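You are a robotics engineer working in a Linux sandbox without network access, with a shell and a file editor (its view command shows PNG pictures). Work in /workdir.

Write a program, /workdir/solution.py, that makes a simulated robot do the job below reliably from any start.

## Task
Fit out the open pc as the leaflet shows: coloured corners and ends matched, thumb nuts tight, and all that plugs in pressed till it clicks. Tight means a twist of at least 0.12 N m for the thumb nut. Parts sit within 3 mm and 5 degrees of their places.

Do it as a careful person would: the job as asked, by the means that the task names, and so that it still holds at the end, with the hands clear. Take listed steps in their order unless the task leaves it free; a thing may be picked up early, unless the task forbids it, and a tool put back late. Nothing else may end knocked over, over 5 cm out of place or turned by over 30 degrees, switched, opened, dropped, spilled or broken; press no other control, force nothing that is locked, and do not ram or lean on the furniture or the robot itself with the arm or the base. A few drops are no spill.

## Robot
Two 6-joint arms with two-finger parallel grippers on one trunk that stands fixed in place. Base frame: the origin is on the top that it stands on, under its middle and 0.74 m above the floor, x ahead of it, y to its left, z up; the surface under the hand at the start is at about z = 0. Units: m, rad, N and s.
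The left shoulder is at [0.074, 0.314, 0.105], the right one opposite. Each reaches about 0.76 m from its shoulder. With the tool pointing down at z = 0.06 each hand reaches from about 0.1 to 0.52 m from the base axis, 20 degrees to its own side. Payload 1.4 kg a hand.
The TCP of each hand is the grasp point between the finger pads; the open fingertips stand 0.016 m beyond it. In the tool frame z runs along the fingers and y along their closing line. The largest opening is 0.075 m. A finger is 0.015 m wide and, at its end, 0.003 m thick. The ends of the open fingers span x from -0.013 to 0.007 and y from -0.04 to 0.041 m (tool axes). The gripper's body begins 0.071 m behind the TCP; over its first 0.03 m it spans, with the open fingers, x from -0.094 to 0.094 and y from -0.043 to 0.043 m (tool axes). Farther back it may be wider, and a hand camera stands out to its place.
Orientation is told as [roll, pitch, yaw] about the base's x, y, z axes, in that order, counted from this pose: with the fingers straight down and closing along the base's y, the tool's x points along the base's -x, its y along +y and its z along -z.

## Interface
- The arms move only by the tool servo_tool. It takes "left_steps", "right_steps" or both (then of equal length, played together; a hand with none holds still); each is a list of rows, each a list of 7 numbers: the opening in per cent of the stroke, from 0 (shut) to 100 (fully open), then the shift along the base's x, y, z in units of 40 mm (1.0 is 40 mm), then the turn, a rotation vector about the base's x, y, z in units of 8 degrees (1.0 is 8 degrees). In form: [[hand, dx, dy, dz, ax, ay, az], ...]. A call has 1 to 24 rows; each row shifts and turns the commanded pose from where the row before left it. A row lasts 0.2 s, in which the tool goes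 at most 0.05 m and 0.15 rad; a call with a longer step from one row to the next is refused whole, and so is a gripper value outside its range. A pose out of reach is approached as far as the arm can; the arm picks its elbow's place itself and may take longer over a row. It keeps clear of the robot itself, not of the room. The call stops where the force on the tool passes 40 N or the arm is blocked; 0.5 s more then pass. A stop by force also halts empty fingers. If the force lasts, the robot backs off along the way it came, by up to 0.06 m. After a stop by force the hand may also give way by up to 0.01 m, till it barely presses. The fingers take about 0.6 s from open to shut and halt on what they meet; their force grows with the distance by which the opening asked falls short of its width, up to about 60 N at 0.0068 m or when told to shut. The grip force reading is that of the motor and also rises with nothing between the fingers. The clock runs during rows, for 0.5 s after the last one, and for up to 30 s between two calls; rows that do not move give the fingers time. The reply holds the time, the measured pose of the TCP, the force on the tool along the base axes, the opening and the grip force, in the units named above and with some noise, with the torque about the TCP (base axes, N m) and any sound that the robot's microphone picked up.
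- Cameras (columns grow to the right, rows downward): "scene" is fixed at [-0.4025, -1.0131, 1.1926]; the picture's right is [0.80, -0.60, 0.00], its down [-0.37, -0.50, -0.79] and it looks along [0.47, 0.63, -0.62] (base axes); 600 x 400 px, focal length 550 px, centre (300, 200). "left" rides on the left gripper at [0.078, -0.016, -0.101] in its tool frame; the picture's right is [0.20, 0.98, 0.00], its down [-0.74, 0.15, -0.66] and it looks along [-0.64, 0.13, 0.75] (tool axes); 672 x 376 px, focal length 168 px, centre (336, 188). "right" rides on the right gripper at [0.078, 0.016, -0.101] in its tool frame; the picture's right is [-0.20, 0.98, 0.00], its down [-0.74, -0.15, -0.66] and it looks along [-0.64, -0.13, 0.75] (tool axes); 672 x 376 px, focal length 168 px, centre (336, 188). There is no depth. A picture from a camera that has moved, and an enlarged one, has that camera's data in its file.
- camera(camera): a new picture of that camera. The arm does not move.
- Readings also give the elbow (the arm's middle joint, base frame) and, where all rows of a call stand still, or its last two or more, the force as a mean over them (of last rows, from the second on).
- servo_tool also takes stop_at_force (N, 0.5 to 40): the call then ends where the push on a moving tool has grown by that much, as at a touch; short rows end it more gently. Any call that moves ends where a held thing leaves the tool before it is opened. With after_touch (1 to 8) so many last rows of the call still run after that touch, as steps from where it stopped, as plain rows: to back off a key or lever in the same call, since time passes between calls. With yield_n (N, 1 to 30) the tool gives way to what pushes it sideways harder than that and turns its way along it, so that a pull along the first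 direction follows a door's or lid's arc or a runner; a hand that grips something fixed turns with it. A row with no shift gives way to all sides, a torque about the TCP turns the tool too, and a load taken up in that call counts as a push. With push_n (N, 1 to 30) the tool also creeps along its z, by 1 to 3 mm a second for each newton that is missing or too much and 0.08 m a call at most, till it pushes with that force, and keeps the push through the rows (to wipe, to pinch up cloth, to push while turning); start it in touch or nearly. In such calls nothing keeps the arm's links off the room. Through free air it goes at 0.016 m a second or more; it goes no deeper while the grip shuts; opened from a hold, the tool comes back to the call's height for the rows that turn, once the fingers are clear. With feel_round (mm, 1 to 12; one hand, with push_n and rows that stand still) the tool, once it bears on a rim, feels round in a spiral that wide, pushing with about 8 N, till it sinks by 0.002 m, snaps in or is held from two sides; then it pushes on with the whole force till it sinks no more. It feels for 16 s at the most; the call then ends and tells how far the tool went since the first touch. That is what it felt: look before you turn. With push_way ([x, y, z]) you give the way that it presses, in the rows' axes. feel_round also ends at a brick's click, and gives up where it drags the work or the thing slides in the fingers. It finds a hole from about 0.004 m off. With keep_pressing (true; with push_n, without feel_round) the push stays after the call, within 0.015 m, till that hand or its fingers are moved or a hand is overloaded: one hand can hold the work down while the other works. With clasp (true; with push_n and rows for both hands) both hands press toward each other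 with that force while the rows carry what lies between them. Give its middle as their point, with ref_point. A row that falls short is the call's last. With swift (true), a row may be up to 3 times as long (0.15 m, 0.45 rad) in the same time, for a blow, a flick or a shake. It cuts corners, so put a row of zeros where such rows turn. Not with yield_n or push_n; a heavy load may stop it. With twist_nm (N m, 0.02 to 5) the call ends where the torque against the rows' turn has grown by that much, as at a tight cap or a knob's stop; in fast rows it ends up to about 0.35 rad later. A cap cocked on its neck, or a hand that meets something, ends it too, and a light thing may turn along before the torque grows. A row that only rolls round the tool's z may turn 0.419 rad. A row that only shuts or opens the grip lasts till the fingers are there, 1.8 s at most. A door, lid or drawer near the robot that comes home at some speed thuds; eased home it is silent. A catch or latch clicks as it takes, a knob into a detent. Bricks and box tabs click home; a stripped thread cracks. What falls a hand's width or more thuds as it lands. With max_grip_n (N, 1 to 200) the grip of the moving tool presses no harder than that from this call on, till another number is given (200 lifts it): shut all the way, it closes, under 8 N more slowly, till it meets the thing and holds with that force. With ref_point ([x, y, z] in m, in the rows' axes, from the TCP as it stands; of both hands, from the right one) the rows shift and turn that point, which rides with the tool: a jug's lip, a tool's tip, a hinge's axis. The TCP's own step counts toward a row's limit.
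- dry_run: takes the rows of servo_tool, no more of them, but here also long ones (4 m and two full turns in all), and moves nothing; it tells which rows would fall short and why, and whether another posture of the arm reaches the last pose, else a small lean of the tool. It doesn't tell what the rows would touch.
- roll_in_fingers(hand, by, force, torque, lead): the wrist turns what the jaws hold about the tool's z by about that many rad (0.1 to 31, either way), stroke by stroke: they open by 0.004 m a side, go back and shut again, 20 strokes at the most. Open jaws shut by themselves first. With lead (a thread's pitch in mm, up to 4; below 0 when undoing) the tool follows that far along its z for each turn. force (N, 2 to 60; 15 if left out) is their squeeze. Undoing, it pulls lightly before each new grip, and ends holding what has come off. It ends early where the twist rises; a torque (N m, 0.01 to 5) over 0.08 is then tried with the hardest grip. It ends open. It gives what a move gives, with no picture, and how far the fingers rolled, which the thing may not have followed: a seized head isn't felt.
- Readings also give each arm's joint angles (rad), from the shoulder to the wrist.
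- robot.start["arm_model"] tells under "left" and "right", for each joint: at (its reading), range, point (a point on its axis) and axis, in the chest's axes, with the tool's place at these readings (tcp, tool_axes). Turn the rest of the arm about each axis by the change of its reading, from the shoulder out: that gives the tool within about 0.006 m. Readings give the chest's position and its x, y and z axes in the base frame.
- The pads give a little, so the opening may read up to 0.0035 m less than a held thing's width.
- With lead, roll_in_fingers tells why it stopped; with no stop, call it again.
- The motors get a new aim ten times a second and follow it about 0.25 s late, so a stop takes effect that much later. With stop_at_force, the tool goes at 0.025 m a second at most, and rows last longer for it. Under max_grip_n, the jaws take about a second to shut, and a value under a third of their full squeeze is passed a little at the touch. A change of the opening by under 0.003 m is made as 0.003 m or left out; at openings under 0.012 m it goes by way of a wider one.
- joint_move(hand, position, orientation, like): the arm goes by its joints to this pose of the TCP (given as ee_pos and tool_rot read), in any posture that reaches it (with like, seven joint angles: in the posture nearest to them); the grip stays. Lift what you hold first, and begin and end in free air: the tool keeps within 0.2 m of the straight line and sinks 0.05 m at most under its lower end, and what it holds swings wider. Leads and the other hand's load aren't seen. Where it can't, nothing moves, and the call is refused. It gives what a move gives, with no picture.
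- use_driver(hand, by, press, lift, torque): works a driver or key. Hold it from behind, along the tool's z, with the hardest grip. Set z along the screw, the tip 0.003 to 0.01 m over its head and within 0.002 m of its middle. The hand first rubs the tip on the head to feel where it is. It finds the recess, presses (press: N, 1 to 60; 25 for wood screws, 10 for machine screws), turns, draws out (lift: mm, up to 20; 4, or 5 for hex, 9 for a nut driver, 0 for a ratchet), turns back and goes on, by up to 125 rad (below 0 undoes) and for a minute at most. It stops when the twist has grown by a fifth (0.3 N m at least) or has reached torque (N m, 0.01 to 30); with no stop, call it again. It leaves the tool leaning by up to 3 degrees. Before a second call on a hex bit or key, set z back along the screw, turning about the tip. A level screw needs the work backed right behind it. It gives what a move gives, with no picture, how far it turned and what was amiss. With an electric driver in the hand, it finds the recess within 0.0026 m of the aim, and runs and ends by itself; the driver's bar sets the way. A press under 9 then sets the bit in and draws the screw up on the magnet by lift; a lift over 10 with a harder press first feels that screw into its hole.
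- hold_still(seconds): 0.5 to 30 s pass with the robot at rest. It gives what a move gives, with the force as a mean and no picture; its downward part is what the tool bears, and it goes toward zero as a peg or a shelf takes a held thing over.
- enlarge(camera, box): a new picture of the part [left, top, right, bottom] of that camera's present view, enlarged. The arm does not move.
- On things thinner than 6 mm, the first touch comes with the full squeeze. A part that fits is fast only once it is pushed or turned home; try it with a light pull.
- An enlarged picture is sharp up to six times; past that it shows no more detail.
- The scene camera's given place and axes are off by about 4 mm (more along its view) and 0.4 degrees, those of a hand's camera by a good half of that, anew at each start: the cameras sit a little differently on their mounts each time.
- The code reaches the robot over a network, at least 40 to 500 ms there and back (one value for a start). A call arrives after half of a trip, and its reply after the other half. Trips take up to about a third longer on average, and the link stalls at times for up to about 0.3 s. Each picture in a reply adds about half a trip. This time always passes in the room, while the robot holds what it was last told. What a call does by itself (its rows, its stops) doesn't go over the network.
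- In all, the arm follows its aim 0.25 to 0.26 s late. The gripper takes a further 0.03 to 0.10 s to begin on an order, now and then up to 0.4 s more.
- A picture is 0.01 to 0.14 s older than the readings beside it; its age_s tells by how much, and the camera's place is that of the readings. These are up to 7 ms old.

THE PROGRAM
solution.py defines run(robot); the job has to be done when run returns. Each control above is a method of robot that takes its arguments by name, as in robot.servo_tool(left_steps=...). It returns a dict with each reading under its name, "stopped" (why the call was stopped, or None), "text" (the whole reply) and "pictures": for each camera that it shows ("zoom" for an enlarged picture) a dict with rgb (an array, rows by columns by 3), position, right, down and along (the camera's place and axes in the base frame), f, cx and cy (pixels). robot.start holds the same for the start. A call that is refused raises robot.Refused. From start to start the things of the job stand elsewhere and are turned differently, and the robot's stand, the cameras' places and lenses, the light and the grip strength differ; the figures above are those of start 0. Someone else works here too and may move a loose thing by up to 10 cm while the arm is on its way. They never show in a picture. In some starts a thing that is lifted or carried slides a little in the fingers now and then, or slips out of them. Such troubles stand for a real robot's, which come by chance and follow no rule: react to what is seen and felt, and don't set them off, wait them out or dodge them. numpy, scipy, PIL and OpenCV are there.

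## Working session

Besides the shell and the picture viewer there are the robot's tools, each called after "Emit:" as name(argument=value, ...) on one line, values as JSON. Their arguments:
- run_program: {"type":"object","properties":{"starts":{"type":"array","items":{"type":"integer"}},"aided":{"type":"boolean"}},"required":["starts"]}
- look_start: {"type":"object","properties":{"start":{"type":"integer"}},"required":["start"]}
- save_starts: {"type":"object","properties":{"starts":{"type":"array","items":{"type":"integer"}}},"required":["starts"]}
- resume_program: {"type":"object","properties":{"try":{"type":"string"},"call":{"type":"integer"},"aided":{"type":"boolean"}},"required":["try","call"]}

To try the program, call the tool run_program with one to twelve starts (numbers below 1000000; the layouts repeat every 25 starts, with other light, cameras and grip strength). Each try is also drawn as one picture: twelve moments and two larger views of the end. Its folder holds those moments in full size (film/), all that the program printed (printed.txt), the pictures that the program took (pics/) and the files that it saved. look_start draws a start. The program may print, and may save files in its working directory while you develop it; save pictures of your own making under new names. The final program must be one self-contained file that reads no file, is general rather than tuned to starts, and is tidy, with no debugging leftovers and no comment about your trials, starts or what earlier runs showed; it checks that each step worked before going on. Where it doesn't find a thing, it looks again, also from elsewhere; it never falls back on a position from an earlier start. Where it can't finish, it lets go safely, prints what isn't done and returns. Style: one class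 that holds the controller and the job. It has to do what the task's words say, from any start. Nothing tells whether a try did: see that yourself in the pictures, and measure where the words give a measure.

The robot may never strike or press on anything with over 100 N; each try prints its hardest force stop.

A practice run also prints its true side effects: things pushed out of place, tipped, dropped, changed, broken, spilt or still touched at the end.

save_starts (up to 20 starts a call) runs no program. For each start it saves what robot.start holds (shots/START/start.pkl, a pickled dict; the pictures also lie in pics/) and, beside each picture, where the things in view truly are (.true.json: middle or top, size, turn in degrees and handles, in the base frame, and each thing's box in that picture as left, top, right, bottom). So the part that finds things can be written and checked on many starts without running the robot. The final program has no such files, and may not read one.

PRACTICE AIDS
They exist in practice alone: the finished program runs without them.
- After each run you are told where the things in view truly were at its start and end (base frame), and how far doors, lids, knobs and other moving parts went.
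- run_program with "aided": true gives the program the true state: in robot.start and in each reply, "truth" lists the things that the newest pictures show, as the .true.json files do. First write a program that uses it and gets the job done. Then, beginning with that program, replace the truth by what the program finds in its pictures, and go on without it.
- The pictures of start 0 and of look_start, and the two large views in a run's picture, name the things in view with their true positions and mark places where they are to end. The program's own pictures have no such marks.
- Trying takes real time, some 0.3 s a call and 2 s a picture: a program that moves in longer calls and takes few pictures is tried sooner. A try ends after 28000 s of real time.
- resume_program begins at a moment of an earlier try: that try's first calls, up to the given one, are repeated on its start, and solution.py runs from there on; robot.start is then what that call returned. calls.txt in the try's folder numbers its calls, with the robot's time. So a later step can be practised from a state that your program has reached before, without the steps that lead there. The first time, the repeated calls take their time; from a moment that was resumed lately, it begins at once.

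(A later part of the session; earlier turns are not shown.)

```bash
cd /workdir && cat src/e_arm.py src/f_map.py src/f_plan.py
```

```text
# ---------------------------------------------------------------- the arms

JOINT_LOW = np.array([-2.583, -1.536, 0.45, -1.536, 0.3, -2.059])
JOINT_HIGH = np.array([3.019, 2.059, 3.054, 1.536, 2.84, 2.059])
STIFFNESS = np.array([80, 80, 80, 10, 10, 10])    # N m for each rad by which a joint trails its command
FRICTION = np.array([0.5, 0.9, 1.2, 0.11, 0.08, 0.1])    # N m
PLAY = np.array([2, 0.4, 0.2, 0.2, 0.4, 0.3]) * 1e-3    # how far each link trails its motor
SAG = np.array([0, 0, 0, 0.054, 0.054, 0.054])    # rad for each m of lever of the gripper's weight
UPPER_ARM, FOREARM, WRIST = 0.264, (0.245, 0.0, 0.06), 0.074
TCP_FROM_WRIST = np.array([0.044, 0.0, 0.1662])
STROKE = 0.075
TIP = 0.016    # from the TCP to the fingertips
PAD = np.array([0.0, 0.0, 0.009])    # where the fingers bear on a part
SLACK = 0.005    # between each open finger and a part


def shoulder(side):
    return np.array([0.06, 0.3 * side, 0.105])


def chain(side, joints):
    """The tool's pose at these joint angles, with a point on each joint's axis and that axis."""
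    q = np.moveaxis(joints, -1, 0)
    turn = spin(Z, -side * q[0])
    points = [shoulder(side) + 0 * turn[..., X], shoulder(side) + 0.02 * turn[..., X]]
    axes = [-side * turn[..., Z]] + [turn[..., Y]] * 3
    for angle, link in ((q[1], (0, 0, UPPER_ARM)), (q[2] - math.pi / 2, FOREARM),
                        (q[3] - math.pi / 2, (0, 0, -WRIST))):
        turn = turn @ spin(Y, angle)
        points.append(points[-1] + turn @ link)
    axes.append(side * turn[..., X])
    turn = turn @ spin(X, side * (q[4] - math.pi / 2)) @ spin(Z, side * q[5])
    axes.append(side * turn[..., Z])
    turn = turn @ DOWNWARD
    return Record(tool=pose(turn, points[-1] + turn @ TCP_FROM_WRIST),
                  points=np.stack(points + points[-1:], -2), axes=np.stack(axes, -2))


def unchain(side, tool):
    """The joint angles that give the tool this pose; beyond their limits where it is out of reach."""
    wrist = tool[..., :3, 3] - tool[..., :3, :3] @ TCP_FROM_WRIST - shoulder(side)
    heading = np.arctan2(wrist[..., Y], wrist[..., X])
    turn = spin(Z, -heading) @ tool[..., :3, :3] @ DOWNWARD
    pitch = np.arctan2(turn[..., 0, 2], turn[..., 2, 2])
    lean = -np.arcsin(np.clip(turn[..., 1, 2], -1, 1))
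    roll = np.arctan2(turn[..., 1, 0], turn[..., 1, 1])
    out = length(wrist[..., :2]) - 0.02 + WRIST * np.sin(pitch)
    up = wrist[..., Z] + WRIST * np.cos(pitch)
    lower = length(FOREARM)
    cosine = (out ** 2 + up ** 2 - UPPER_ARM ** 2 - lower ** 2) / (2 * UPPER_ARM * lower)
    bend = np.arccos(np.clip(cosine, -1, 1))
    second = np.arctan2(out, up) - np.arctan2(lower * np.sin(bend), UPPER_ARM + lower * np.cos(bend))
    third = bend + math.atan2(FOREARM[Z], FOREARM[X])
    return np.stack([-side * heading, second, third, pitch + math.pi - second - third,
                     math.pi / 2 + side * lean, side * roll], -1)


def sag(side, joints):
    links = chain(side, joints)
    lever = apply(links.tool, [-0.035, 0, -0.11])[..., None, :] - links.points
    return SAG * (links.axes * np.cross(lever, -UP)).sum(-1)


def deflection(side, joints, force):
    """How far the command must lead the joints for the pads to exert this force."""
    links = chain(side, joints)
    return np.cross(links.axes, apply(links.tool, PAD)[..., None, :] - links.points) @ force / STIFFNESS


def leeway(joints):
    """How far the joints are from their nearest limit."""
    return np.minimum(joints - JOINT_LOW, JOINT_HIGH - joints).min(-1)


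def read_pose(reply, hand):
    rotation = Rotation.from_euler("xyz", reply[hand + "_tool_rot"]).as_matrix() @ DOWNWARD
    return pose(rotation, reply[hand + "_ee_pos"])


def read_joints(reply, hand, side):
    """The joint angles, with the last digits that the tool's place adds to them."""
    joints = np.delete(reply[hand + "_joint angles"], 2)
    links = chain(side, joints)
    levers = np.cross(links.axes, links.tool[:3, 3] - links.points)
    miss = reply[hand + "_ee_pos"] - links.tool[:3, 3]
    return joints + levers @ np.linalg.solve(levers.T @ levers + 0.01 * np.eye(3), miss)


def camera_pose(picture):
    return pose(axes_from(picture["along"], picture["down"]), picture["position"])


def finger_solids(side, opening):
    """A finger in the tool's axes, from sections of z, far edge, inner face and outer face."""
    sections = [(16, -5.7, 0, 2.4), (-14, -31.8, 0.9, 8.5), (-50, -63.7, 3.2, 23.7), (-62, -94, 3.5, 27),
                (-71, -94, 3.5, 27)]
    rings = [[(x, side * (opening / MM / 2 + y), z) for x in (6.3, far) for y in faces]
             for z, far, *faces in sections]
    return [hull("finger", a + b) for a, b in zip(rings, rings[1:])]


@functools.lru_cache(64)
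def fingers_shape(opening):
    return body(finger_solids(1, opening)[:2] + finger_solids(-1, opening)[:2])


def palm_solids(side):
    """The gripper's body, its motor, and the camera on its stalk."""
    y = -18 * side
    stalk = [(x, v + dv, z + dz) for x, v, z in ((-20, 0, -130), (80, y, -116)) for dv, dz in 7 * np.array(SIGNS)]
    return (box("finger", (-94, 7), (-43, 43), (-101, -71)) + rod("finger", -44, 0, [(-200, 32), (-101, 32)], 8)
            + box("finger", (-92, -60), (-20, 20), (-125, -101)) + [hull("finger", stalk)]
            + box("finger", (72, 110), span(y, 17), (-132, -94)))


@functools.lru_cache(64)
def hand_solids(side, opening):
    return finger_solids(1, opening) + finger_solids(-1, opening) + palm_solids(side)


@functools.lru_cache(8)
def hand_shape(side, opening):
    return body(hand_solids(side, opening))


@functools.lru_cache(2)
def hand_skin(side):
    """Points on the shut hand, how they move as it opens, and how much room each needs around it."""
    groups = [(skin(finger_solids(way, 0)[part], spacing), way, room) for way in (1, -1)
              for part, spacing, room in ((slice(0, 1), 4 * MM, 0), (slice(1, 2), 9 * MM, 2 * MM),
                                          (slice(2, 4), 16 * MM, 5 * MM))]
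    groups.append((skin(palm_solids(side), 20 * MM), 0, 8 * MM))
    return Record(points=np.concatenate([g[0] for g in groups]),
                  opens=np.concatenate([np.tile([0, g[1] / 2, 0], (len(g[0]), 1)) for g in groups]),
                  room=np.concatenate([np.full(len(g[0]), g[2]) for g in groups]))


@functools.lru_cache(1)
def fixtures_shape():
    """What belongs to the robot and stands on the table: the arms' feet and the camera mast."""
    solids = rod("any", 0, 0, [(0, 50), (75, 50)]) + box("any", (-200, 15), (-25, 25), (0, 600))
    for y in (-300, 300):
        solids += rod("any", 60, y, [(0, 45), (145, 45)]) + box("any", (22, 98), span(y, 102), (0, 6))
    return body(solids)


@functools.lru_cache(4)
def bone_shape(extent):
    return body(rod("any", 0, 0, [(-20, 38), (extent / MM + 20, 38)], 6))


def arm_scene(links):
    """The arm's links as shapes with poses."""
    return [(bone_shape(round(length(end - start), 3)), pose(axes_from(end - start, [1, 2, 3]), start))
            for start, end in zip(links.points[1:4], links.points[2:5])]


def grips_of(shape, sites, turns):
    """The ways to hold a part: the tool's pose in the part's axes and the width between the fingers."""
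    points = skin(shape.solids, 3 * MM)
    grips = []
    for place in sites:
        along = spin(place.axis, np.arange(0, 360, 15) * DEG)[..., (place.axis + 1) % 3]
        for across in np.outer([1, -1], np.eye(3)[place.axis]):
            tools = pose(axes_from(along, across), place.point + along * (place.depth - TIP))
            room = room_beside(hand_solids(1, place.width + 2 * MM), apply(inverse(tools), points)).min(-1)
            grips += [(tool, place.width) for tool in tools[room > 0]]
    return as_grips([(turn @ tool, width) for turn in turns for tool, width in grips])


def as_grips(pairs):
    return np.array(pairs, [("pose", float, (4, 4)), ("width", float)]).view(np.recarray)


def hand_points(side, tools, openings):
    hand = hand_skin(side)
    return apply(tools, hand.points + hand.opens * np.asarray(openings)[..., None, None])


def room_to_trunk(side, joints, opening):
    """How far an arm is from where the robot halts it, lest it meet an arm's foot or the mast."""
    links, hand = chain(side, joints), hand_skin(side)
    points = apply(links.tool, (hand.points + hand.opens * np.max(opening))[hand.room > 0][::2])
    points[..., Y] = np.abs(points[..., Y])
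    foot, mast = shoulder(1) * [1, 1, 0], np.array([[0.038, 0, 0], [-0.12, 0, 0.6]])
    room = np.minimum(room_along(foot, foot + 0.07 * UP, points) - 0.083, room_along(*mast, points) - 0.028)
    return np.minimum(room.min(-1), length(links.points[..., 2, :2]) - 0.085)


def room_between(side, held, grips):
    """The room between a hand that holds a part and the other hand in each of these grips."""
    room = np.full(len(grips), np.inf)
    for slack in (0, 2 * SLACK):
        for batch in np.array_split(np.nonzero(room > 0)[0], len(grips) // 50 + 1):
            points = hand_points(-side, inverse(held.pose) @ grips.pose[batch], grips.width[batch] + slack)
            apart = room_beside(hand_solids(side, round(held.width + slack, 3)), points) - hand_skin(-side).room
            room[batch] = np.minimum(room[batch], apart.min(-1))
    return room

# ---------------------------------------------------------------- room to move

CELL = 2 * MM
MAP_LOW = np.array([-0.2, -0.9])
MAP_SIZE = np.array([510, 950])
GROWTH = np.array([0, 1, 2, 3, 5, 7, 10, 14, 20, 28])
ASIDE = np.r_[0, GROWTH[1:] + GROWTH[:-1]].astype(np.float32) * np.float32(CELL / 2)


def relief(scene, ground):
    """The heights over the table of the ground and the scene, widened by each number of cells in GROWTH."""
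    top = np.zeros(MAP_SIZE, np.int16)
    solids = [apply(frame, solid.points) for shape, frame in scene for solid in shape.solids]
    for points in sorted(solids, key=lambda p: p[:, Z].max()):
        cells = np.int32(((points[:, :2] - MAP_LOW) / CELL - 0.5) * 16)[:, ::-1]
        cv2.fillConvexPoly(top, cv2.convexHull(cells.copy()), int(points[:, Z].max() * 1e4), shift=4)
    levels = [np.maximum(top, np.int16(ground * 1e4))]
    for step in np.diff(GROWTH):
        levels.append(cv2.dilate(levels[-1], cv2.getStructuringElement(cv2.MORPH_ELLIPSE, (2 * step + 1,) * 2)))
    return np.stack(levels, -1)


def room_over(levels, points, steep=1.0):
    """How far points are from the relief, with heights counted steep times; below 0 inside it."""
    cells = np.clip(((points[..., :2] - MAP_LOW) / CELL).astype(int), 0, MAP_SIZE - 1)
    above = points[..., 2:].astype(np.float32) - levels[cells[..., 0], cells[..., 1]] * np.float32(1e-4)
    rise = np.maximum(above, 0) * np.float32(steep)[..., None]
    return np.where(above[..., 0] < 0, above[..., 0], np.sqrt((rise * rise + ASIDE * ASIDE).min(-1)))


def room_beside(solids, points):
    """How far points are from the nearest of these solids, at least."""
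    planes = np.concatenate([s.planes for s in solids]).astype(np.float32)
    starts = np.cumsum([0] + [len(s.planes) for s in solids[:-1]])
    heights = planes[:, :3] @ points.reshape(-1, 3).T.astype(np.float32) + planes[:, 3:]
    return np.min([block.max(0) for block in np.split(heights, starts[1:])], 0).reshape(points.shape[:-1])


def room_along(start, end, points):
    """How far points are from the line between start and end."""
    way = end - start
    share = np.clip(((points - start) * way).sum(-1) / (way * way).sum(-1), 0, 1)
    return length(points - start - share[..., None] * way)

# ---------------------------------------------------------------- planning

HOVER = 0.04
BACK = pose(position=[0, 0, -HOVER])
PECKS = np.array([(0, 0), (0, 0), (1.3, 0), (-1.3, 0), (0, 1.3), (0, -1.3), (2, 2), (-2, -2), (2, -2), (-2, 2)]) * MM
PITCH = 0.8 * MM
TIGHT = 0.17    # N m
SETBACKS = 7    # borne in one step before it is given up


def cheapest(costs):
    """The indices of the finite costs, the lowest first."""
    return np.argsort(costs)[:np.isfinite(costs).sum()]


@functools.lru_cache(2)
def meeting_poses(side):
    """Tool poses, spread at random, that an arm reaches with ease in the air between the two arms."""
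    random = np.random.default_rng(1)
    tools = pose(Rotation.from_quat(random.normal(size=(40000, 4))).as_matrix(),
                 random.uniform([0.17, -0.12, 0.1], [0.42, 0.12, 0.32], (40000, 3)))
    return tools[leeway(unchain(side, tools)) > 0.15][:4000]
```

```bash
cd /workdir && cat src/g_robot.py src/h_calib.py
```

```text
# ---------------------------------------------------------------- the job

class Trouble(Exception):
    """A step did not go as planned."""


class Assembler:
    """Drives both arms, keeps track of the things on the table and fits the parts into the PC."""

    def __init__(self, robot):
        self.robot = robot
        self.random = np.random.default_rng(0)
        self.arms = [Record(name=name, side=side, offsets=np.zeros(6), play=np.zeros(6), trim=np.zeros(6), load=None,
                            opening=STROKE, joints=unchain(side, read_pose(robot.start, name)), white=None)
                     for name, side in (("left", 1), ("right", -1))]
        self.clicks = 0
        self.attempt = None    # the arm last sent to work, and its joint angles there
        self.setbacks = []    # the attempts that failed in the step at hand
        self.note(robot.start)
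        for arm in self.arms:
            arm.aim = read_pose(robot.start, arm.name)
            whole = robot.start["pictures"][arm.name]
            arm.given_mount = arm.mount = inverse(arm.aim) @ camera_pose(whole)
            arm.lens = Record(f=whole["f"], centre=np.array([whole["cx"], whole["cy"]]),
                              size=np.array(whole["rgb"].shape[1::-1]))
        self.stand = np.eye(4)
        self.pc = Record(shape=pc_shape(), pose=None)
        self.kinds = part_kinds()
        self.things = []
        self.fixtures = relief([(fixtures_shape(), np.eye(4))], np.zeros(MAP_SIZE))[..., 0] * np.float32(1e-4)
        self.clutter = np.zeros(MAP_SIZE // 2, np.float32)
        self.ground = self.fixtures
        self.levels = None

    # ------------------------------------------------------------ where the arms are

    def note(self, reply):
        """Takes in the readings of a reply."""
        for arm in self.arms:
            joints = read_joints(reply, arm.name, arm.side)
            arm.play = np.clip(arm.play - (joints - arm.joints), -PLAY, PLAY)
            arm.joints = joints
            arm.width = reply[arm.name + "_gripper_width"]
            arm.force = np.array(reply[arm.name + "_wrist_force"])
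            arm.torque = np.array(reply[arm.name + "_ft_torque"])
        self.clicks += "snap" in str(reply.get("heard"))
        return reply

    def other(self, arm):
        return self.arms[arm is self.arms[0]]

    def links(self, arm, joints):
        """Where the arm truly is at these readings."""
        joints = joints + arm.offsets
        links = chain(arm.side, joints + sag(arm.side, joints))
        return Record(tool=self.stand @ links.tool, points=apply(self.stand, links.points))

    def tool(self, arm):
        return self.links(arm, arm.joints + arm.play).tool

    def solve(self, arm, tool):
        """The readings at which the tool truly has this pose."""
        joints = unchain(arm.side, inverse(self.stand) @ tool)
        return joints - sag(arm.side, joints) - arm.offsets

    def reach(self, arm, joints):
        return np.minimum(leeway(joints), leeway(joints + arm.offsets))

    def scene(self, without=()):
        """The shapes and poses of all that is known to rest on the table or in the PC."""
        held = [arm.load.part for arm in self.arms if arm.load]
        return [(thing.shape, thing.pose) for thing in [self.pc] + self.things
                if thing.pose is not None and not any(thing is t for t in [*without, *held])]

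    def chart(self, *without):
        self.levels = relief(self.scene(without), self.ground)

    def room(self, arm, joints, opening, load=None, company=None):
        """The least distance of the arm and its load from the things and from company, at each row of joints."""
        links = self.links(arm, joints)
        hand = hand_skin(arm.side)
        points = hand_points(arm.side, links.tool, opening)
        room = (room_over(self.levels, points, np.where(hand.room > 0, 1, 2.5)) - hand.room).min(-1)
        _, upper, elbow, pitch, wrist, _ = np.moveaxis(links.points[..., None, :], -3, 0)
        limbs = np.concatenate([elbow + k * (pitch - elbow) for k in np.linspace(0, 1, 6)] + [wrist], -2)
        room = np.minimum(room, room_over(self.levels, limbs).min(-1) - 0.04)
        rough = points[..., hand.room > 3 * MM, :]
        if load:
            carried = apply(links.tool @ load.pose, load.part.shape.skin)
            room = np.minimum(room, room_over(self.levels, carried).min(-1))
            rough = np.concatenate([rough, carried], -2)
        room = np.minimum(room, room_along(upper, elbow, rough).min(-1) - 0.04)
        barred = room_to_trunk(arm.side, joints, opening)
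        room = np.where(barred < 0, np.minimum(room, barred), room)
        if company:
            room = np.minimum(room, self.room_from(company, np.concatenate([points, rough], -2), limbs))
        return room

    def room_from(self, arm, points, limbs):
        """The least distance of each row of points, and of limbs around them, from this arm."""
        links = self.links(arm, arm.joints)
        joints = np.r_[links.points[1:5], [apply(links.tool, [-0.044, 0, -0.1])]]
        bones = list(zip(joints, joints[1:]))
        room = np.min([room_along(a, b, limbs).min(-1) - 0.09 for a, b in bones]
                      + [room_along(a, b, points[..., ::5, :]).min(-1) - 0.055 for a, b in bones[:3]], 0)
        near = length(points[:, 0] - links.tool[:3, 3]) < 0.35
        if near.any():
            local = apply(inverse(links.tool), points[near])
            beside = room_beside(hand_solids(arm.side, round(arm.width, 3)), local)
            if arm.load:
                beside = np.minimum(beside, room_beside(arm.load.part.shape.bulk, apply(inverse(arm.load.pose), local)))
            room[near] = np.minimum(room[near], beside.min(-1))
        return room

    # ------------------------------------------------------------ moving

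    def send(self, arm, aims, rest=0, **options):
        """Commands these read poses, a row each; gives the reply of the last call."""
        aims = np.concatenate([[arm.aim], aims, np.repeat([aims[-1] if len(aims) else arm.aim], rest, 0)])
        turns = log_rot(aims[1:, :3, :3] @ np.swapaxes(aims[:-1, :3, :3], 1, 2)) / (8 * DEG)
        shifts = np.diff(aims[:, :3, 3], axis=0) / 0.04
        rows = np.c_[np.full(len(turns), arm.opening / STROKE * 100), shifts, turns]
        for first in range(0, len(rows), 24):
            batch = aims[first:first + 25]
            reply = self.note(self.robot.servo_tool(**{arm.name + "_steps": rows[first:first + 24].tolist()}, **options))
            reply["short"] = any("out of reach" in key for key in reply)
            arm.aim = batch[-1]
            if reply["stopped"] or reply["short"]:
                arm.aim = chain(arm.side, arm.joints).tool
                break
        return reply

    def glide(self, arm, waypoints, pace=1.0, rest=0, **options):
        """Moves through these joint angles, easing in and out."""
        corners = np.r_[[unchain(arm.side, arm.aim)], waypoints]
        dense = np.concatenate([np.linspace(a, b, 20, endpoint=False) for a, b in zip(corners, corners[1:])]
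                               + [corners[-1:]])
        tools = chain(arm.side, dense).tool
        steps = gap(tools[:-1], tools[1:])
        effort = np.r_[0, np.cumsum(np.maximum(length(steps[:, :3]) / 0.135, length(steps[:, 3:]) / 0.045) + 1e-9)]
        count = max(1, math.ceil(effort[-1] / pace + min(1.5, effort[-1])))
        speeds = np.minimum(1, np.minimum(np.arange(count) + 0.8, count - np.arange(count) - 0.3) / 2)
        speeds = np.minimum(speeds * effort[-1] / speeds.sum(), 1)
        marks = np.cumsum(speeds)
        if marks[-1] < effort[-1] - 1e-6:
            marks = np.linspace(0, effort[-1], count + 1)[1:]
        joints = np.stack([np.interp(marks, effort, column) for column in dense.T], -1)
        reply = self.send(arm, chain(arm.side, joints).tool, rest, **options)
        if reply["short"] or (reply["stopped"] and not options):
            raise Trouble(f"the {arm.name} arm was held up: {reply['stopped'] or 'out of reach'}")
        return reply

    def anchor(self, arm):
        """Sets the command to where the hand is, in free air, so that it is known from here on."""
        here = chain(arm.side, arm.joints).tool
        angles = Rotation.from_matrix(here[:3, :3] @ DOWNWARD).as_euler("xyz")
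        try:
            self.note(self.robot.joint_move(hand=arm.name, position=here[:3, 3].tolist(), orientation=angles.tolist(),
                                            like=np.insert(arm.joints, 2, 0).tolist()))
            arm.aim = here
        except self.robot.Refused:
            pass

    def route(self, arm, goal):
        """Waypoints from here to these joint angles that keep the arm clear, or None."""
        start, opening = arm.joints, max(arm.opening, arm.width) if not arm.load else arm.width
        ends = self.room(arm, np.array([start, goal]), opening, arm.load, self.other(arm))
        tips = chain(arm.side, np.array([start, goal])).tool[:, :3, 3]

        def clear(a, b):
            joints = np.linspace(a, b, int(np.abs((b - a) * [2, 2, 2, 1.5, 1, 0.6]).max() / 0.07) + 3)
            away = length(chain(arm.side, joints).tool[:, None, :3, 3] - tips)
            needed = np.minimum(0.022, (ends - 2 * MM + 0.2 * away).min(1))
            return self.reach(arm, b) > min(0.01, self.reach(arm, goal) - 1e-3) and (
                self.room(arm, joints, opening, arm.load, self.other(arm)) >= needed).all()

        if clear(start, goal):
            return [goal]
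        lifts = [np.array([0, -up, back, -0.3 * back, 0, 0]) for up, back in ((0.15, 0), (0.3, 0.15), (0.45, 0.4))]
        lifts += [self.random.normal([0, -0.3, 0.1, -0.2, 0, 0], [0.15, 0.2, 0.3, 0.2, 0.2, 0.1]) for _ in range(14)]
        leaving, arriving = [start], [goal]
        for lift in lifts:
            if clear(start, start + lift):
                leaving.append(start + lift)
                for via in arriving:
                    if clear(start + lift, via):
                        return [start + lift, via, goal]
            if self.reach(arm, goal + lift) > 0.01 and clear(goal + lift, goal):
                arriving.append(goal + lift)
                for via in leaving:
                    if clear(via, goal + lift):
                        return [via, goal + lift, goal]
        return None

    def travel(self, arm, goal, rest=0):
        waypoints = self.route(arm, goal)
        if waypoints is None:
            raise Trouble(f"no clear way for the {arm.name} arm")
        self.glide(arm, waypoints, rest=rest)

    def posture(self, arm, heading, radius, height, tilt):
        """Joint angles with the hand at this radius and heading (outward is positive) from its shoulder."""
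        turn = spin(Z, arm.side * heading)
        place = shoulder(arm.side) * [1, 1, 0] + turn @ [radius, 0, height]
        return unchain(arm.side, pose(turn @ spin(Y, -tilt) @ DOWNWARD, place))

    def parking(self, arm):
        return self.posture(arm, 0.7, 0.18, 0.24, 0.45)

    def park(self, arm):
        goal = self.parking(arm)
        if np.abs(goal - arm.joints).max() > 0.1:
            self.travel(arm, goal)

    def grip(self, arm, opening, **options):
        arm.opening = float(np.clip(opening, 0, STROKE))
        return self.send(arm, np.zeros((0, 4, 4)), 1, **options)

    # ------------------------------------------------------------ looking

    def picture(self, arm, middle, zoom):
        """An enlarged picture from this hand, around a pixel of its whole view."""
        size = arm.lens.size
        half = size / 2 / np.clip(zoom, 1.01, 6)
        middle = np.clip(middle, half + 0.01, size - half - 0.01)
        shot = self.robot.enlarge(camera=arm.name, box=[*(middle - half), *(middle + half)])["pictures"]["zoom"]
        joints = unchain(arm.side, camera_pose(shot) @ inverse(arm.given_mount)) + arm.play
        tool = self.links(arm, joints).tool
        return Record(arm=arm, joints=joints, tool=tool, pose=tool @ arm.mount, own=self.robot_scene(arm, tool),
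                      rgb=cv2.GaussianBlur(np.asarray(shot["rgb"], np.uint8), (0, 0), 0.7), white=arm.white,
                      f=shot["f"], centre=np.array([shot["cx"], shot["cy"]]), size=size)

    def robot_scene(self, arm, tool):
        """What a hand's camera may see of the robot: its own fingers and upper arm, and the other arm."""
        other = self.other(arm)
        theirs = self.links(other, other.joints + other.play)
        return ([(fingers_shape(round(arm.width, 4)), tool), (hand_shape(other.side, round(other.width, 4)), theirs.tool)]
                + arm_scene(self.links(arm, arm.joints))[:1] + arm_scene(theirs))

    def look_at(self, arm, points, spare=0.0):
        """A picture from this hand that holds these points, with some m to spare around them."""
        lens = arm.lens
        local = apply(inverse(self.tool(arm) @ arm.mount), points)
        pixels = np.clip(project(lens, local), 0, lens.size)
        extent = np.ptp(pixels, axis=0) + 2 * spare * lens.f / np.median(local[:, Z])
        return self.picture(arm, (pixels.min(0) + pixels.max(0)) / 2, (lens.size / np.maximum(extent, 1)).min())

    def viewpoints(self, arm, targets, distances, lowest=0.35):
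        """Joint angles, spread at random, from which the hand's camera sees a target past its fingers."""
        count = len(targets)
        draw = lambda low, high: self.random.uniform(low, high, count)
        heading, rise = draw(-math.pi, math.pi), np.arcsin(draw(lowest, 1))
        ray = -np.stack([np.cos(rise) * np.cos(heading), np.cos(rise) * np.sin(heading), np.sin(rise)], -1)
        in_camera = axes_from([0, -0.55, 1], [0, 1, 0])
        turn = axes_from(ray, self.random.normal(size=(count, 3))) @ in_camera.T
        joints = self.solve(arm, pose(turn, targets - ray * draw(*distances)[:, None]) @ inverse(arm.mount))
        return joints[(self.reach(arm, joints) > 0.08) & (np.abs(joints[:, 4] - math.pi / 2) < 0.8)]

    # ------------------------------------------------------------ getting to know the robot and the room

    def wake(self):
        """Lifts both hands away from the table and learns how their cameras sit and see."""
        self.chart()
        for arm in self.arms:
            ready = self.posture(arm, 0, 0.24, 0.24, 0.45)
            self.glide(arm, [arm.joints + [0, -0.3, 0.2, 0, 0, 0], ready])
            self.anchor(arm)
            self.note(self.robot.hold_still(seconds=1.0))
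            whole = self.robot.camera(camera=arm.name)["pictures"][arm.name]
            arm.given_mount = arm.mount = inverse(chain(arm.side, arm.joints).tool) @ camera_pose(whole)

    def sweep(self, arm, headings):
        """Pictures of the table from a ring of high postures; they also tell its colour."""
        views = []
        for heading in headings:
            self.travel(arm, self.posture(arm, heading, 0.24, 0.24, 0.45), rest=1)
            views += self.panorama(arm)
        self.park(arm)
        arm.white = table_colour(views)
        return [Record(**{**vars(view), "white": arm.white}) for view in views]

    def panorama(self, arm):
        return [self.picture(arm, arm.lens.size * [column, 0.25], 2) for column in (0.28, 0.72)]

    def survey(self, places, stops):
        """Pictures that show these places on the table from several sides."""
        options = []
        for arm in self.arms:
            joints = self.viewpoints(arm, self.random.choice(places, 3000), (0.22, 0.42))[:250]
            options += [(arm, q) for q in joints[self.room(arm, joints, arm.opening, arm.load) > 0.03]]
        eyes = np.array([self.links(arm, joints).tool @ arm.mount for arm, joints in options])
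        lens = self.arms[0].lens
        local = apply(inverse(eyes), places)
        pixels = project(lens, local) / lens.size
        framed = (np.abs(pixels[..., 0] - 0.5) < 0.45) & (np.abs(pixels[..., 1] - 0.22) < 0.2)
        sight = eyes[:, None, :3, 3] - places
        worth = framed * np.minimum(1, 0.3 * unit(sight)[..., Z] / np.maximum(local[..., Z], 0.1))
        known = relief(self.scene(), 0 * self.ground)
        for share in (0.1, 0.2, 0.35, 0.5):
            worth *= room_over(known, places + share * sight) >= 0
        need, chosen = np.ones(len(places)), []
        for _ in range(stops):
            best = int(np.argmax(worth @ need))
            chosen.append(options[best])
            need *= 1 - 0.7 * worth[best]
            worth *= np.minimum(1, length(eyes[:, :3, 3] - eyes[best, :3, 3]) / 0.12)[:, None]
        views = []
        for arm in self.arms:
            goals = [joints for owner, joints in chosen if owner is arm]
            if goals:
                self.park(self.other(arm))
                views += [view for _ in self.tour(arm, goals) for view in self.panorama(arm)]
        return views

    def tour(self, arm, goals):
        """Visits these joint angles, the nearest first, and pauses at each that can be reached."""
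        while goals:
            waypoints = self.route(arm, goals.pop(np.abs(np.array(goals) - arm.joints).max(1).argmin()))
            if waypoints:
                self.glide(arm, waypoints, rest=2)
                yield

    def find_pc(self, views):
        """Finds the PC roughly, from its large green board."""
        boards = []
        for view in views:
            tone = tones(view.rgb, view.white)
            green = cv2.morphologyEx(np.uint8((tone[..., 1] < -0.25) & (tone[..., 2] < -0.12)), cv2.MORPH_CLOSE,
                                     np.ones((7, 7)))
            rows, columns = np.nonzero(green[::4, ::4])
            boards.append(on_level(view, 4.0 * np.c_[columns, rows], 0.012))
        cells = np.int32((np.concatenate(boards)[:, :2] - MAP_LOW) / 0.01)
        cells = cells[(cells >= 0).all(1) & (cells < MAP_SIZE // 5).all(1)]
        seen = np.zeros(MAP_SIZE // 5, np.float32)
        seen[cells[:, 0], cells[:, 1]] = 1
        crowd = cv2.GaussianBlur(cv2.blur(seen, (19, 19)), (0, 0), 2)
        middle = np.r_[MAP_LOW + (np.array(np.unravel_index(crowd.argmax(), crowd.shape)) + 0.5) * 0.01, 0]
        best = Record(found=0)
        for heading in (0, 0.2, -0.2, 0.4, -0.4, 0.6, -0.6):
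            guess = pose(spin(Z, heading), middle - spin(Z, heading) @ [0, 0.04, 0])
            for view in sorted(views, key=lambda v: -shown(v, apply(guess, self.pc.shape.skin)))[:3]:
                result = fit([view], self.pc.shape, guess, doubt(3, 14), rounds=5)
                best = max(best, result, key=lambda r: r.found)
            if best.found > 0.3:
                self.pc.pose = pose(spin(Z, math.atan2(best.pose[1, 0], best.pose[0, 0])), best.pose[:3, 3] * [1, 1, 0])
                return
        raise Trouble("the PC was not found")

    def calibrate(self):
        """Looks at the PC from all round to learn how far the readings are off."""
        unknown = box("any", (-400, 500), (-1500, 1500), (0, 90)) + box("any", (125, 500), (-1500, 1500), (0, 300))
        self.levels = relief([(body(unknown), self.pc.pose)], self.ground)
        sightings, tips = [], []
        for arm in self.arms:
            distance = length(self.pc.pose[:3, 3] - shoulder(arm.side))
            options = self.viewpoints(arm, np.tile(self.pc.pose[:3, 3], (4000, 1)), (0.18, max(0.3, distance - 0.1)))[:200]
            options = options[self.room(arm, options, arm.opening, None, self.other(arm)) > 0.03]
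            chosen = [options[0]]
            while len(chosen) < 10:
                spread = length((options[:, None] - np.array(chosen)) * [2.5, 2, 1.5, 1.5, 1.5, 0.6]).min(1)
                chosen.append(options[spread.argmax()])
            for _ in self.tour(arm, chosen):
                view = self.look_at(arm, apply(self.pc.pose, 0.8 * self.pc.shape.skin))
                unsure = 1 if sum(seen.arm is arm for seen, *_ in sightings) < 3 else 0.15
                spread = about(inverse(view.pose) @ self.pc.pose, doubt(3, 14)) + doubt(1, 10)
                result = home_in([view], self.pc.shape, self.pc.pose, unsure * spread, [], self.random)
                if result.found > 0.32:
                    sightings.append((view, inverse(view.pose) @ result.pose, result.information))
                if len(chosen) % 3 == 0:
                    tips.append(self.look_at(arm, apply(self.tool(arm), [[0, y, 0] for y in (-0.045, 0.045)]), 0.012))
                if len(sightings) > 1:
                    self.adjust(sightings, tips if not chosen else [])
            self.park(arm)
        self.adjust(sightings, tips)
        if min(sum(view.arm is arm for view, *_ in sightings) for arm in self.arms) < 5:
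            raise Trouble("the PC could not be seen well enough")

    def adjust(self, sightings, tips):
        """Fits the stand's lean, the PC's place, the joints' offsets and the cameras' mounts to what was seen."""
        mounts = []
        for arm in self.arms:
            own = [Record(**{**vars(view), "pose": arm.given_mount, "own": []}) for view in tips if view.arm is arm]
            result = fit(own, fingers_shape(round(arm.width, 4)), np.eye(4), doubt(0.3, 2.5), rounds=5)
            if result.found > 0.2:
                mounts.append((arm, inverse(arm.given_mount) @ result.pose, root(result.information, doubt(0.3, 0.3))))
        weights = [root(information, doubt(0.05, 0.25)) for *_, information in sightings]
        start = self.pc.pose
        spreads = np.r_[0.015, 0.015, 0.004, 0.1, 0.05, 0.05, np.tile([0.04] * 6 + [0.004] * 3 + [0.0025] * 3, 2)]

        def misfit(values):
            self.stand = pose(exp_rot([*values[:2], 0]), [0, 0, values[2]])
            self.pc.pose = start @ pose(spin(Z, values[3]), [*values[4:6], 0])
            out = [values / spreads]
            for arm, own in zip(self.arms, values[6:].reshape(2, 12)):
                arm.offsets, arm.mount = own[:6], nudged(arm.given_mount, own[6:])
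                mine = [k for k, (view, *_) in enumerate(sightings) if view.arm is arm]
                if mine:
                    tools = self.links(arm, np.array([sightings[k][0].joints for k in mine])).tool
                    steps = gap(tools @ arm.mount @ np.array([sightings[k][1] for k in mine]), self.pc.pose)
                    out += [weights[k] @ step for k, step in zip(mine, steps)]
            return np.concatenate(out + [weight @ gap(arm.mount @ seen, np.eye(4)) for arm, seen, weight in mounts])

        misfit(least_squares(misfit, 0 * spreads, x_scale=spreads, loss="soft_l1", f_scale=3, max_nfev=30).x)
```

```bash
cd /workdir && cat src/i_find.py src/j_plan.py src/k_work.py
```

```text
    # ------------------------------------------------------------ finding the things

    def workable(self, points):
        """Which of these points lie on the work area around the PC and within an arm's reach."""
        x, y, _ = np.moveaxis(apply(inverse(self.pc.pose), points), -1, 0)
        return ((points[..., X] > 0) & (points[..., X] < 0.69) & (np.abs(y) < 0.52)
                & (np.hypot(points[..., X] - 0.06, np.abs(points[..., Y]) - 0.3) < 0.66))

    def work_area(self, spacing, covered=False):
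        """Places on the table of the work area that nothing known covers, or else on top of what does."""
        places = np.array([(x, y, 0) for x in np.arange(0.01, 0.7, spacing) for y in np.arange(-0.9, 0.95, spacing)])
        places = places[self.workable(places)]
        places[:, Z] = np.maximum(-room_over(relief(self.scene(), self.fixtures), places), 0)
        return places[places[:, Z] < (0.06 if covered else 3 * MM)]

    def prepare(self, views, without=()):
        """Gives each view a sketch in which the known things are entered."""
        for view in views:
            view.sketch = sketch(view)
            cover(view.sketch, view.own + self.scene(without) + [(fixtures_shape(), np.eye(4))])
        return views

    def find_leaflets(self, views):
        """Finds the leaflet behind the PC and its neighbour."""
        shape = leaflet_shape()
        for beside in (0, -0.665):
            guess = self.pc.pose @ pose(position=[0.17, beside, 0])
            foot = apply(guess, [[x, y, 1.7 * x] for x in (0, 0.04) for y in np.linspace(-0.25 - beside / 2, 0.25, 5)])
            best = sorted(views, key=lambda view: -shown(view, foot))[:8]
            seen = max((fit(best, shape, guess @ pose(position=[x, y, 0]), doubt([0.2, 0.5, 1.2], [7, 9, 0.3]),
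                            self.scene(), 3, 60) for x in np.linspace(-0.03, 0.03, 4) for y in np.linspace(-0.04, 0.04, 5)),
                       key=lambda result: result.found)
            self.things.append(Record(kind=None, shape=shape, seat=None,
                                      pose=seen.pose if seen.found > 0.25 else guess @ pose(position=[-0.035, 0, 0])))

    def take_stock(self, first_views):
        """Looks over the work area and enters the parts, their holders and whatever else stands there."""
        for view in first_views:
            view.tool = self.links(view.arm, view.joints).tool
            view.pose, view.own[0] = view.tool @ view.arm.mount, (view.own[0][0], view.tool)
        views = self.survey(self.work_area(0.03), 12) + first_views
        return self.read_stock(views)

    def read_stock(self, views):
        self.things = []
        self.find_leaflets(views)
        self.prepare(views)
        wanted = [kind for kind in self.kinds for _ in kind.seats]
        for kind in sorted(wanted, key=lambda k: SEARCH_ORDER.index(k.marks[0])) + holder_kinds():
            self.things.append(Record(kind=kind, shape=kind.shape, pose=None, last=None, seat=None))
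            self.spot(views, self.things[-1], self.workable)
        self.map_clutter(views, self.workable)
        return views

    def spot(self, views, thing, allowed):
        """Enters where the views show a thing that is missing."""
        outside = lambda points: (np.abs(apply(inverse(self.pc.pose), points)[:, :2]) > self.pc.shape.high[:2]).any(1)
        seen = detect(views, thing.kind, lambda p: allowed(p) & (outside(p) | (thing.kind.leans > 1)), self.scene(), self.random)
        thing.seen = seen  #dbg
        if seen:
            thing.pose = seen.pose
            for view in views:
                cover(view.sketch, [(thing.shape, thing.pose)])

    def look_around(self, place, radius, stops, parts):
        """Looks anew at the table around a place, for these parts and for whatever else stands there."""
        near = lambda points: self.workable(points) & (length((points - place)[..., :2]) < radius)
        before = [part.pose for part in parts]
        for part in parts:
            part.pose = None
        places = self.work_area(0.03, any(part.kind.leans > 1 for part in parts))
        views = self.prepare(self.survey(places[near(places)], stops)) if near(places).any() else []
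        for part, frame in zip(parts, before) if views else []:
            self.spot(views, part, near)
            trace('look_around', part.kind.name, radius, *([part.pose[:3, 3] / MM, 'up', part.pose[Z, :3], 'merit %.2f' % part.seen.merit] if part.seen else ['nothing']))  #dbg
            part.pose = frame if part.pose is None else part.pose
        if views:
            self.map_clutter(views, near)

    def look_for(self, part):
        """Looks for a part that is missing: near its last place, and then all over."""
        for radius, stops in ((0.14, 5), (0.25, 7), (2, 12))[2 * (part.last is None):]:
            self.look_around(self.pc.pose[:3, 3] if part.last is None else part.last, radius, stops, [part])
            if part.pose is not None:
                return

    def map_clutter(self, views, seen):
        """Raises the ground outside the work area, and at the places seen where unknown things stand."""
        cells = np.stack(np.meshgrid(*[np.arange(0, n, 2) for n in MAP_SIZE], indexing="ij"), -1)
        places = np.dstack([MAP_LOW + (cells + 1) * CELL, 0 * cells[..., 0]])
        heights = np.where(self.workable(places) | (np.abs(places[..., Y]) < 0.25), self.clutter * ~seen(places), 0.09)
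        free = seen(places) & (room_over(relief(self.scene(), self.fixtures), places + 6 * MM * UP, 9) > 8 * MM)
        heights[free] = clutter([view.sketch for view in views], places[free])
        heights = cv2.morphologyEx(np.float32(heights), cv2.MORPH_OPEN, np.ones((2, 2)))
        self.clutter = cv2.morphologyEx(heights, cv2.MORPH_CLOSE, np.ones((3, 3)))
        self.ground = np.maximum(self.fixtures, np.kron(self.clutter, np.ones((2, 2), np.float32)))
        self.chart()

    # ------------------------------------------------------------ choosing grips

    def rate(self, arm, tools, widths, rise):
        """What it costs to have the open hand at each of these poses and to lift it from there."""
        joints = self.solve(arm, tools)
        ease = np.minimum(self.reach(arm, joints), self.reach(arm, self.solve(arm, shifted(tools, rise * UP))))
        chosen = np.nonzero((ease > 0.03) & (tools[:, Z, Z] < -0.5) & (np.abs(tools[:, Z, Y]) < 0.75))[0]
        other = self.other(arm)
        parked = Record(**{**vars(other), "joints": self.parking(other), "load": None})
        costs = np.full(len(tools), np.inf)
        for batch in np.array_split(chosen, len(chosen) // 100 + 1) if len(chosen) else []:
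            room = self.room(arm, joints[batch], widths[batch] + 2 * SLACK, None, parked)
            costs[batch] = np.where(room > 0.5 * MM, 4 * MM / (np.abs(room) + MM) + 0.04 / ease[batch], np.inf)
        return costs + self.distrust(arm, joints)

    def distrust(self, arm, joints):
        """What it costs to come near postures in which something went wrong; it also makes the plans vary."""
        near = [3 * np.exp(-(length(joints - tried) / 0.4) ** 2) for who, tried in filter(None, self.setbacks) if who is arm]
        return sum(near) + 0.5 * len(self.setbacks) * self.random.random(len(joints))

    def rate_picks(self, arm, kind, frames, grips):
        """What it costs to pick a part up or set it down, for each of its poses and each grip."""
        tools = frames[:, None] @ grips.pose
        lever = length((apply(tools, PAD) - apply(frames, kind.shape.middle)[:, None])[..., :2])
        costs = self.rate(arm, tools.reshape(-1, 4, 4), np.tile(grips.width, len(frames)), HOVER)
        return costs.reshape(lever.shape) + (lever / 0.06) ** 2 + 2 * (1 + tools[..., Z, Z])

    def rate_seats(self, arm, kind, frames, grips):
        """What it costs to press a part home, for each of its poses there and each grip."""
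        tools = frames[:, None] @ grips.pose
        lever = length(apply(grips.pose, PAD)[:, :2]) / (0.012 + 0.25 * kind.shape.high[:2].max())
        costs = self.rate(arm, tools.reshape(-1, 4, 4), np.tile(grips.width, len(frames)), kind.entry + 0.012)
        return costs.reshape(len(frames), -1) + (lever ** 2 + 8 * (1 + tools[..., Z, Z])) * (0.25 + kind.force / 48)

    def seat_poses(self, kind, seat):
        return self.pc.pose @ pose(position=seat) @ kind.turns

    def plan(self, part, seat):
        """The cheapest way to bring a part to its seat: a record of its cost, the first hold and what follows."""
        kind, count = part.kind, len(part.kind.turns)
        self.chart(part)
        seats = self.seat_poses(kind, seat)
        ends = {arm.name: np.tile(self.rate_seats(arm, kind, seats, kind.grips[:len(kind.grips) // count]).min(0), count)
                for arm in self.arms}
        holds = []
        for arm in self.arms:
            if arm.load:
                grips = as_grips([(inverse(arm.load.pose), arm.load.width)])
                holds = [Record(arm=arm, grip=grips[0], cost=0, end=self.rate_seats(arm, kind, seats, grips).min())]
                break
            costs = self.rate_picks(arm, kind, part.pose[None], kind.grips)[0]
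            holds += [Record(arm=arm, grip=kind.grips[k], cost=costs[k], end=ends[arm.name][k]) for k in cheapest(costs)]
        plans = [Record(cost=hold.cost + hold.end, hold=hold, then=functools.partial(self.insert, hold.arm, seat))
                 for hold in holds]
        best = min(plans + [Record(cost=np.inf)], key=lambda plan: plan.cost)
        holds.sort(key=lambda hold: hold.cost)
        holds = [hold for arm in self.arms for hold in [h for h in holds if h.arm is arm][:12]]
        floor = min([hold.cost for hold in holds] + [np.inf]) + min(costs.min() for costs in ends.values())
        for extra, planner in ((3, self.plan_relay), (4, self.plan_handover), (8, self.plan_return)):
            if floor + extra < best.cost:
                for plan in planner(kind, holds, ends):
                    plan.cost += extra
                    best = min(best, plan, key=lambda p: p.cost)
        trace('plan', kind.name, 'holds', [sum(h.arm is a for h in holds) for a in self.arms], 'ends', np.array([e.min() for e in ends.values()]), 'cost %.1f' % best.cost, *([best.hold.arm.name, best.then.func.__name__] if best.cost < 99 else []))  #dbg
        return best

    def free_spots(self, kind, count):
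        """Poses in which a part can stand on the bare table, the handiest for both arms first."""
        places = np.array([(x, y, 0) for x in np.arange(0.1, 0.5, 0.015) for y in np.arange(-0.5, 0.5, 0.015)])
        radius = length(kind.shape.high[:2]) + 0.006
        disc = np.array([spin(Z, angle)[:, X] * r for angle in np.arange(0, 6.28, 0.3) for r in np.arange(0, radius, 0.006)])
        room = room_over(self.levels, places[:, None] + disc + 2 * MM * UP, 20).min(1)
        awkward = np.max([length(places - shoulder(side)) for side in (1, -1)], 0) - 4 * room
        spots = []
        for place in places[np.argsort(awkward)][room[np.argsort(awkward)] > 5 * MM]:
            if len(spots) < count and all(length(place - spot) > 0.04 for spot in spots):
                spots.append(place)
        return pose(spin(Z, np.arange(12) * 30 * DEG), np.reshape(spots, (-1, 1, 3))).reshape(-1, 4, 4)

    def plan_relay(self, kind, holds, ends):
        """Plans in which the part is set down on the table and taken up anew."""
        spots = self.free_spots(kind, 6) if kind.stands else []
        if len(spots):
            onward = np.full(len(spots), np.inf)
            for arm in self.arms:
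                chosen = cheapest(ends[arm.name][:len(kind.grips) // len(kind.turns)])[:8]
                if len(chosen):
                    costs = self.rate_picks(arm, kind, spots, kind.grips[chosen]) + ends[arm.name][chosen]
                    onward = np.minimum(onward, costs.min(1))
            for hold in holds:
                costs = self.rate_picks(hold.arm, kind, spots, as_grips([hold.grip]))[:, 0] + onward
                yield Record(cost=hold.cost + costs.min(), hold=hold,
                             then=functools.partial(self.set_down, hold.arm, spots[costs.argmin()]))

    def handovers(self, giver, held, grips, costs, tries=8):
        """The cheapest of these grips in which the other hand can take a part over, each with its meeting."""
        chosen = cheapest(costs)[:400]
        room = room_between(giver.side, held, grips[chosen])
        costs = np.where(room > 2 * MM, costs[chosen] + 6 * MM / np.maximum(room, MM), np.inf)
        for k in cheapest(costs)[:tries]:
            joints = self.meeting(giver, held, grips[chosen[k]])
            if joints is not None:
                yield Record(cost=costs[k], grip=grips[chosen[k]], joints=joints)

    def plan_handover(self, kind, holds, ends):
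        """Plans in which the other hand takes the part over and fits it."""
        for hold in holds:
            for way in itertools.islice(self.handovers(hold.arm, hold.grip, kind.grips, ends[self.other(hold.arm).name]), 1):
                yield Record(cost=hold.cost + way.cost, hold=hold,
                             then=functools.partial(self.hand_over, hold.arm, way.joints, way.grip))

    def plan_return(self, kind, holds, ends):
        """Plans in which the other hand holds the part while the first takes a new grip."""
        between = kind.grips[self.random.permutation(len(kind.grips))[:400]]
        lever = length(apply(between.pose, PAD) - kind.shape.middle) / 0.06
        for arm in self.arms:
            own, other = [hold for hold in holds if hold.arm is arm][:4], self.other(arm)
            for last in cheapest(ends[arm.name][:len(kind.grips) // len(kind.turns)])[:4] if own else []:
                room = room_between(arm.side, kind.grips[last], between)
                costs = np.where(room > 3 * MM, ends[arm.name][last] + lever ** 2 + 6 * MM / np.maximum(room, MM), np.inf)
                for hold in own:
                    for way in self.handovers(arm, hold.grip, between, costs):
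                        if self.meeting(other, way.grip, kind.grips[last]) is not None:
                            yield Record(cost=hold.cost + way.cost, hold=hold,
                                         then=functools.partial(self.hand_over, arm, way.joints, way.grip))
                            break

    def meeting(self, giver, held, grip):
        """The giver's joint angles at which the other hand can come to this grip, or None."""
        taker = self.other(giver)
        tools = meeting_poses(giver.side)
        theirs = tools @ inverse(held.pose) @ grip.pose
        joints = [self.solve(arm, np.stack([own, own @ BACK], 1)) for arm, own in ((giver, tools), (taker, theirs))]
        ease = np.minimum(self.reach(giver, joints[0]), self.reach(taker, joints[1])).min(1)
        doubts = self.distrust(giver, joints[0][:, 0]) + self.distrust(taker, joints[1][:, 1])
        for k in np.argsort(0.6 * tools[:, Z, 3] - np.minimum(ease, 0.3) + 0.05 * doubts)[:10]:
            if ease[k] > 0.08 and all(
                    self.room(arm, own[k], width).min() > 0.025 and self.room(arm, own[k], width, None, Record(
                        **{**vars(self.other(arm)), "joints": others[k, 0], "load": None, "width": across})).min() > 2 * MM
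                    for arm, own, others, width, across in ((giver, *joints, held.width, grip.width),
                                                            (taker, *joints[::-1], grip.width, held.width))):
                return joints[0][k, 0]
        return None

    # ------------------------------------------------------------ moving finely

    def ease(self, arm, joints, rest=3, **options):
        """A short smooth move of the command to these joint angles."""
        start = unchain(arm.side, arm.aim)
        step = gap(arm.aim, chain(arm.side, joints).tool)
        count = 4 + int(max(length(step[:3]) / 0.06, length(step[3:]) / 0.02))
        shares = (1 - np.cos(np.arange(1, count + 1) * math.pi / count)) / 2
        reply = self.send(arm, chain(arm.side, start + shares[:, None] * (joints - start)).tool, rest, **options)
        if reply["short"] or (reply["stopped"] and not options):
            raise Trouble(f"the {arm.name} arm was held up: {reply['stopped'] or 'out of reach'}")
        return reply

    def step_to(self, arm, tool):
        """Moves toward this pose and learns by how much the joints trail; gives what is left to go."""
        joints = self.solve(arm, tool)
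        self.ease(arm, joints + arm.trim)
        arm.trim = np.clip(arm.trim + 0.8 * (joints - arm.joints - arm.play), -0.1, 0.1)
        here = self.tool(arm)
        trace('   step z %.1f left' % (here[2, 3] / MM), (tool - here)[:3, 3] / MM, 'rot', gap(here, tool)[:3] / DEG, 'F', arm.force, 'lead', (unchain(arm.side, arm.aim) - arm.joints) * 1e3, level=2)  #dbg
        return Record(shift=(tool - here)[:3, 3], turn=length(gap(here, tool)[:3]))

    def strain(self, arm, way):
        """The force with which the hand pushes this way, beyond what friction may take."""
        here = self.tool(arm)
        slope = (self.solve(arm, shifted(here, MM * way)) - self.solve(arm, here)) / MM
        return (STIFFNESS * (unchain(arm.side, arm.aim) - arm.joints)) @ slope - FRICTION @ np.abs(slope)

    def relax(self, arm):
        """Takes the push off the hand and leaves it where it is."""
        arm.trim = np.zeros(6)
        self.ease(arm, arm.joints, 2)

    def steer(self, arm, tool, within, weights=1):
        """Brings the tool to this pose in free air."""
        for _ in range(7):
            left = self.step_to(arm, tool)
            if length(left.shift * weights) < within and left.turn < 12 * within:
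                break

    def creep(self, arm, tool, stride):
        """Goes straight to this pose step by step; gives how far short of it something stopped the hand."""
        start = self.tool(arm)[:3, 3]
        way, distance = unit(tool[:3, 3] - start), length(tool[:3, 3] - start)
        left = distance
        for _ in range(int(distance / stride) + 10):
            before = left
            self.step_to(arm, shifted(tool, -way * max(left - stride, 0)))
            left = (tool[:3, 3] - self.tool(arm)[:3, 3]) @ way
            if left < 0.6 * MM or (before - left < 0.4 * stride and self.strain(arm, way) > 1):
                break
        return left

    def press(self, arm, most):
        """Presses the held part down ever harder, till it clicks or the force is at its most; tells whether it clicked."""
        joints, clicks = arm.joints, self.clicks
        lean = lambda force: self.ease(arm, joints + deflection(arm.side, joints, -force * UP), 2, max_grip_n=200)
        for force in (8, 16, 22, 27, 31, 35, 38, 41, 44, 47, 50):
            stopped = lean(force)["stopped"]
            trace('   press', force, 'moved', (self.tool(arm) - self.links(arm, joints).tool)[:3, 3] / MM, 'F', arm.force, level=1.5)  #dbg
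            if stopped or self.clicks > clicks or arm.force[Z] > most or force > 1.4 * most:
                break
        trace('pressed', force, 'F', arm.force, 'click' if self.clicks > clicks else 'silent')  #dbg
        if not stopped:
            lean(3)
        self.relax(arm)
        return self.clicks > clicks

    def withdraw(self, arm, shift, rest=0):
        """Moves the hand straight by this shift, as far as the arm reaches."""
        joints = self.solve(arm, shifted(self.tool(arm), np.linspace(0, 1, 9)[1:, None] * shift))
        joints = joints[np.minimum.accumulate(self.reach(arm, joints + arm.trim)) > 0.005]
        if len(joints):
            self.glide(arm, joints + arm.trim, 0.3, rest)

    def go_near(self, arm, tool):
        """Brings the tool to this pose by a clear way and lets it settle there."""
        joints = self.solve(arm, tool)
        self.attempt = arm, joints
        if np.abs(joints - arm.joints).max() > 0.12:
            self.travel(arm, joints)
            arm.trim = np.zeros(6)
        self.steer(arm, tool, 3 * MM)
```

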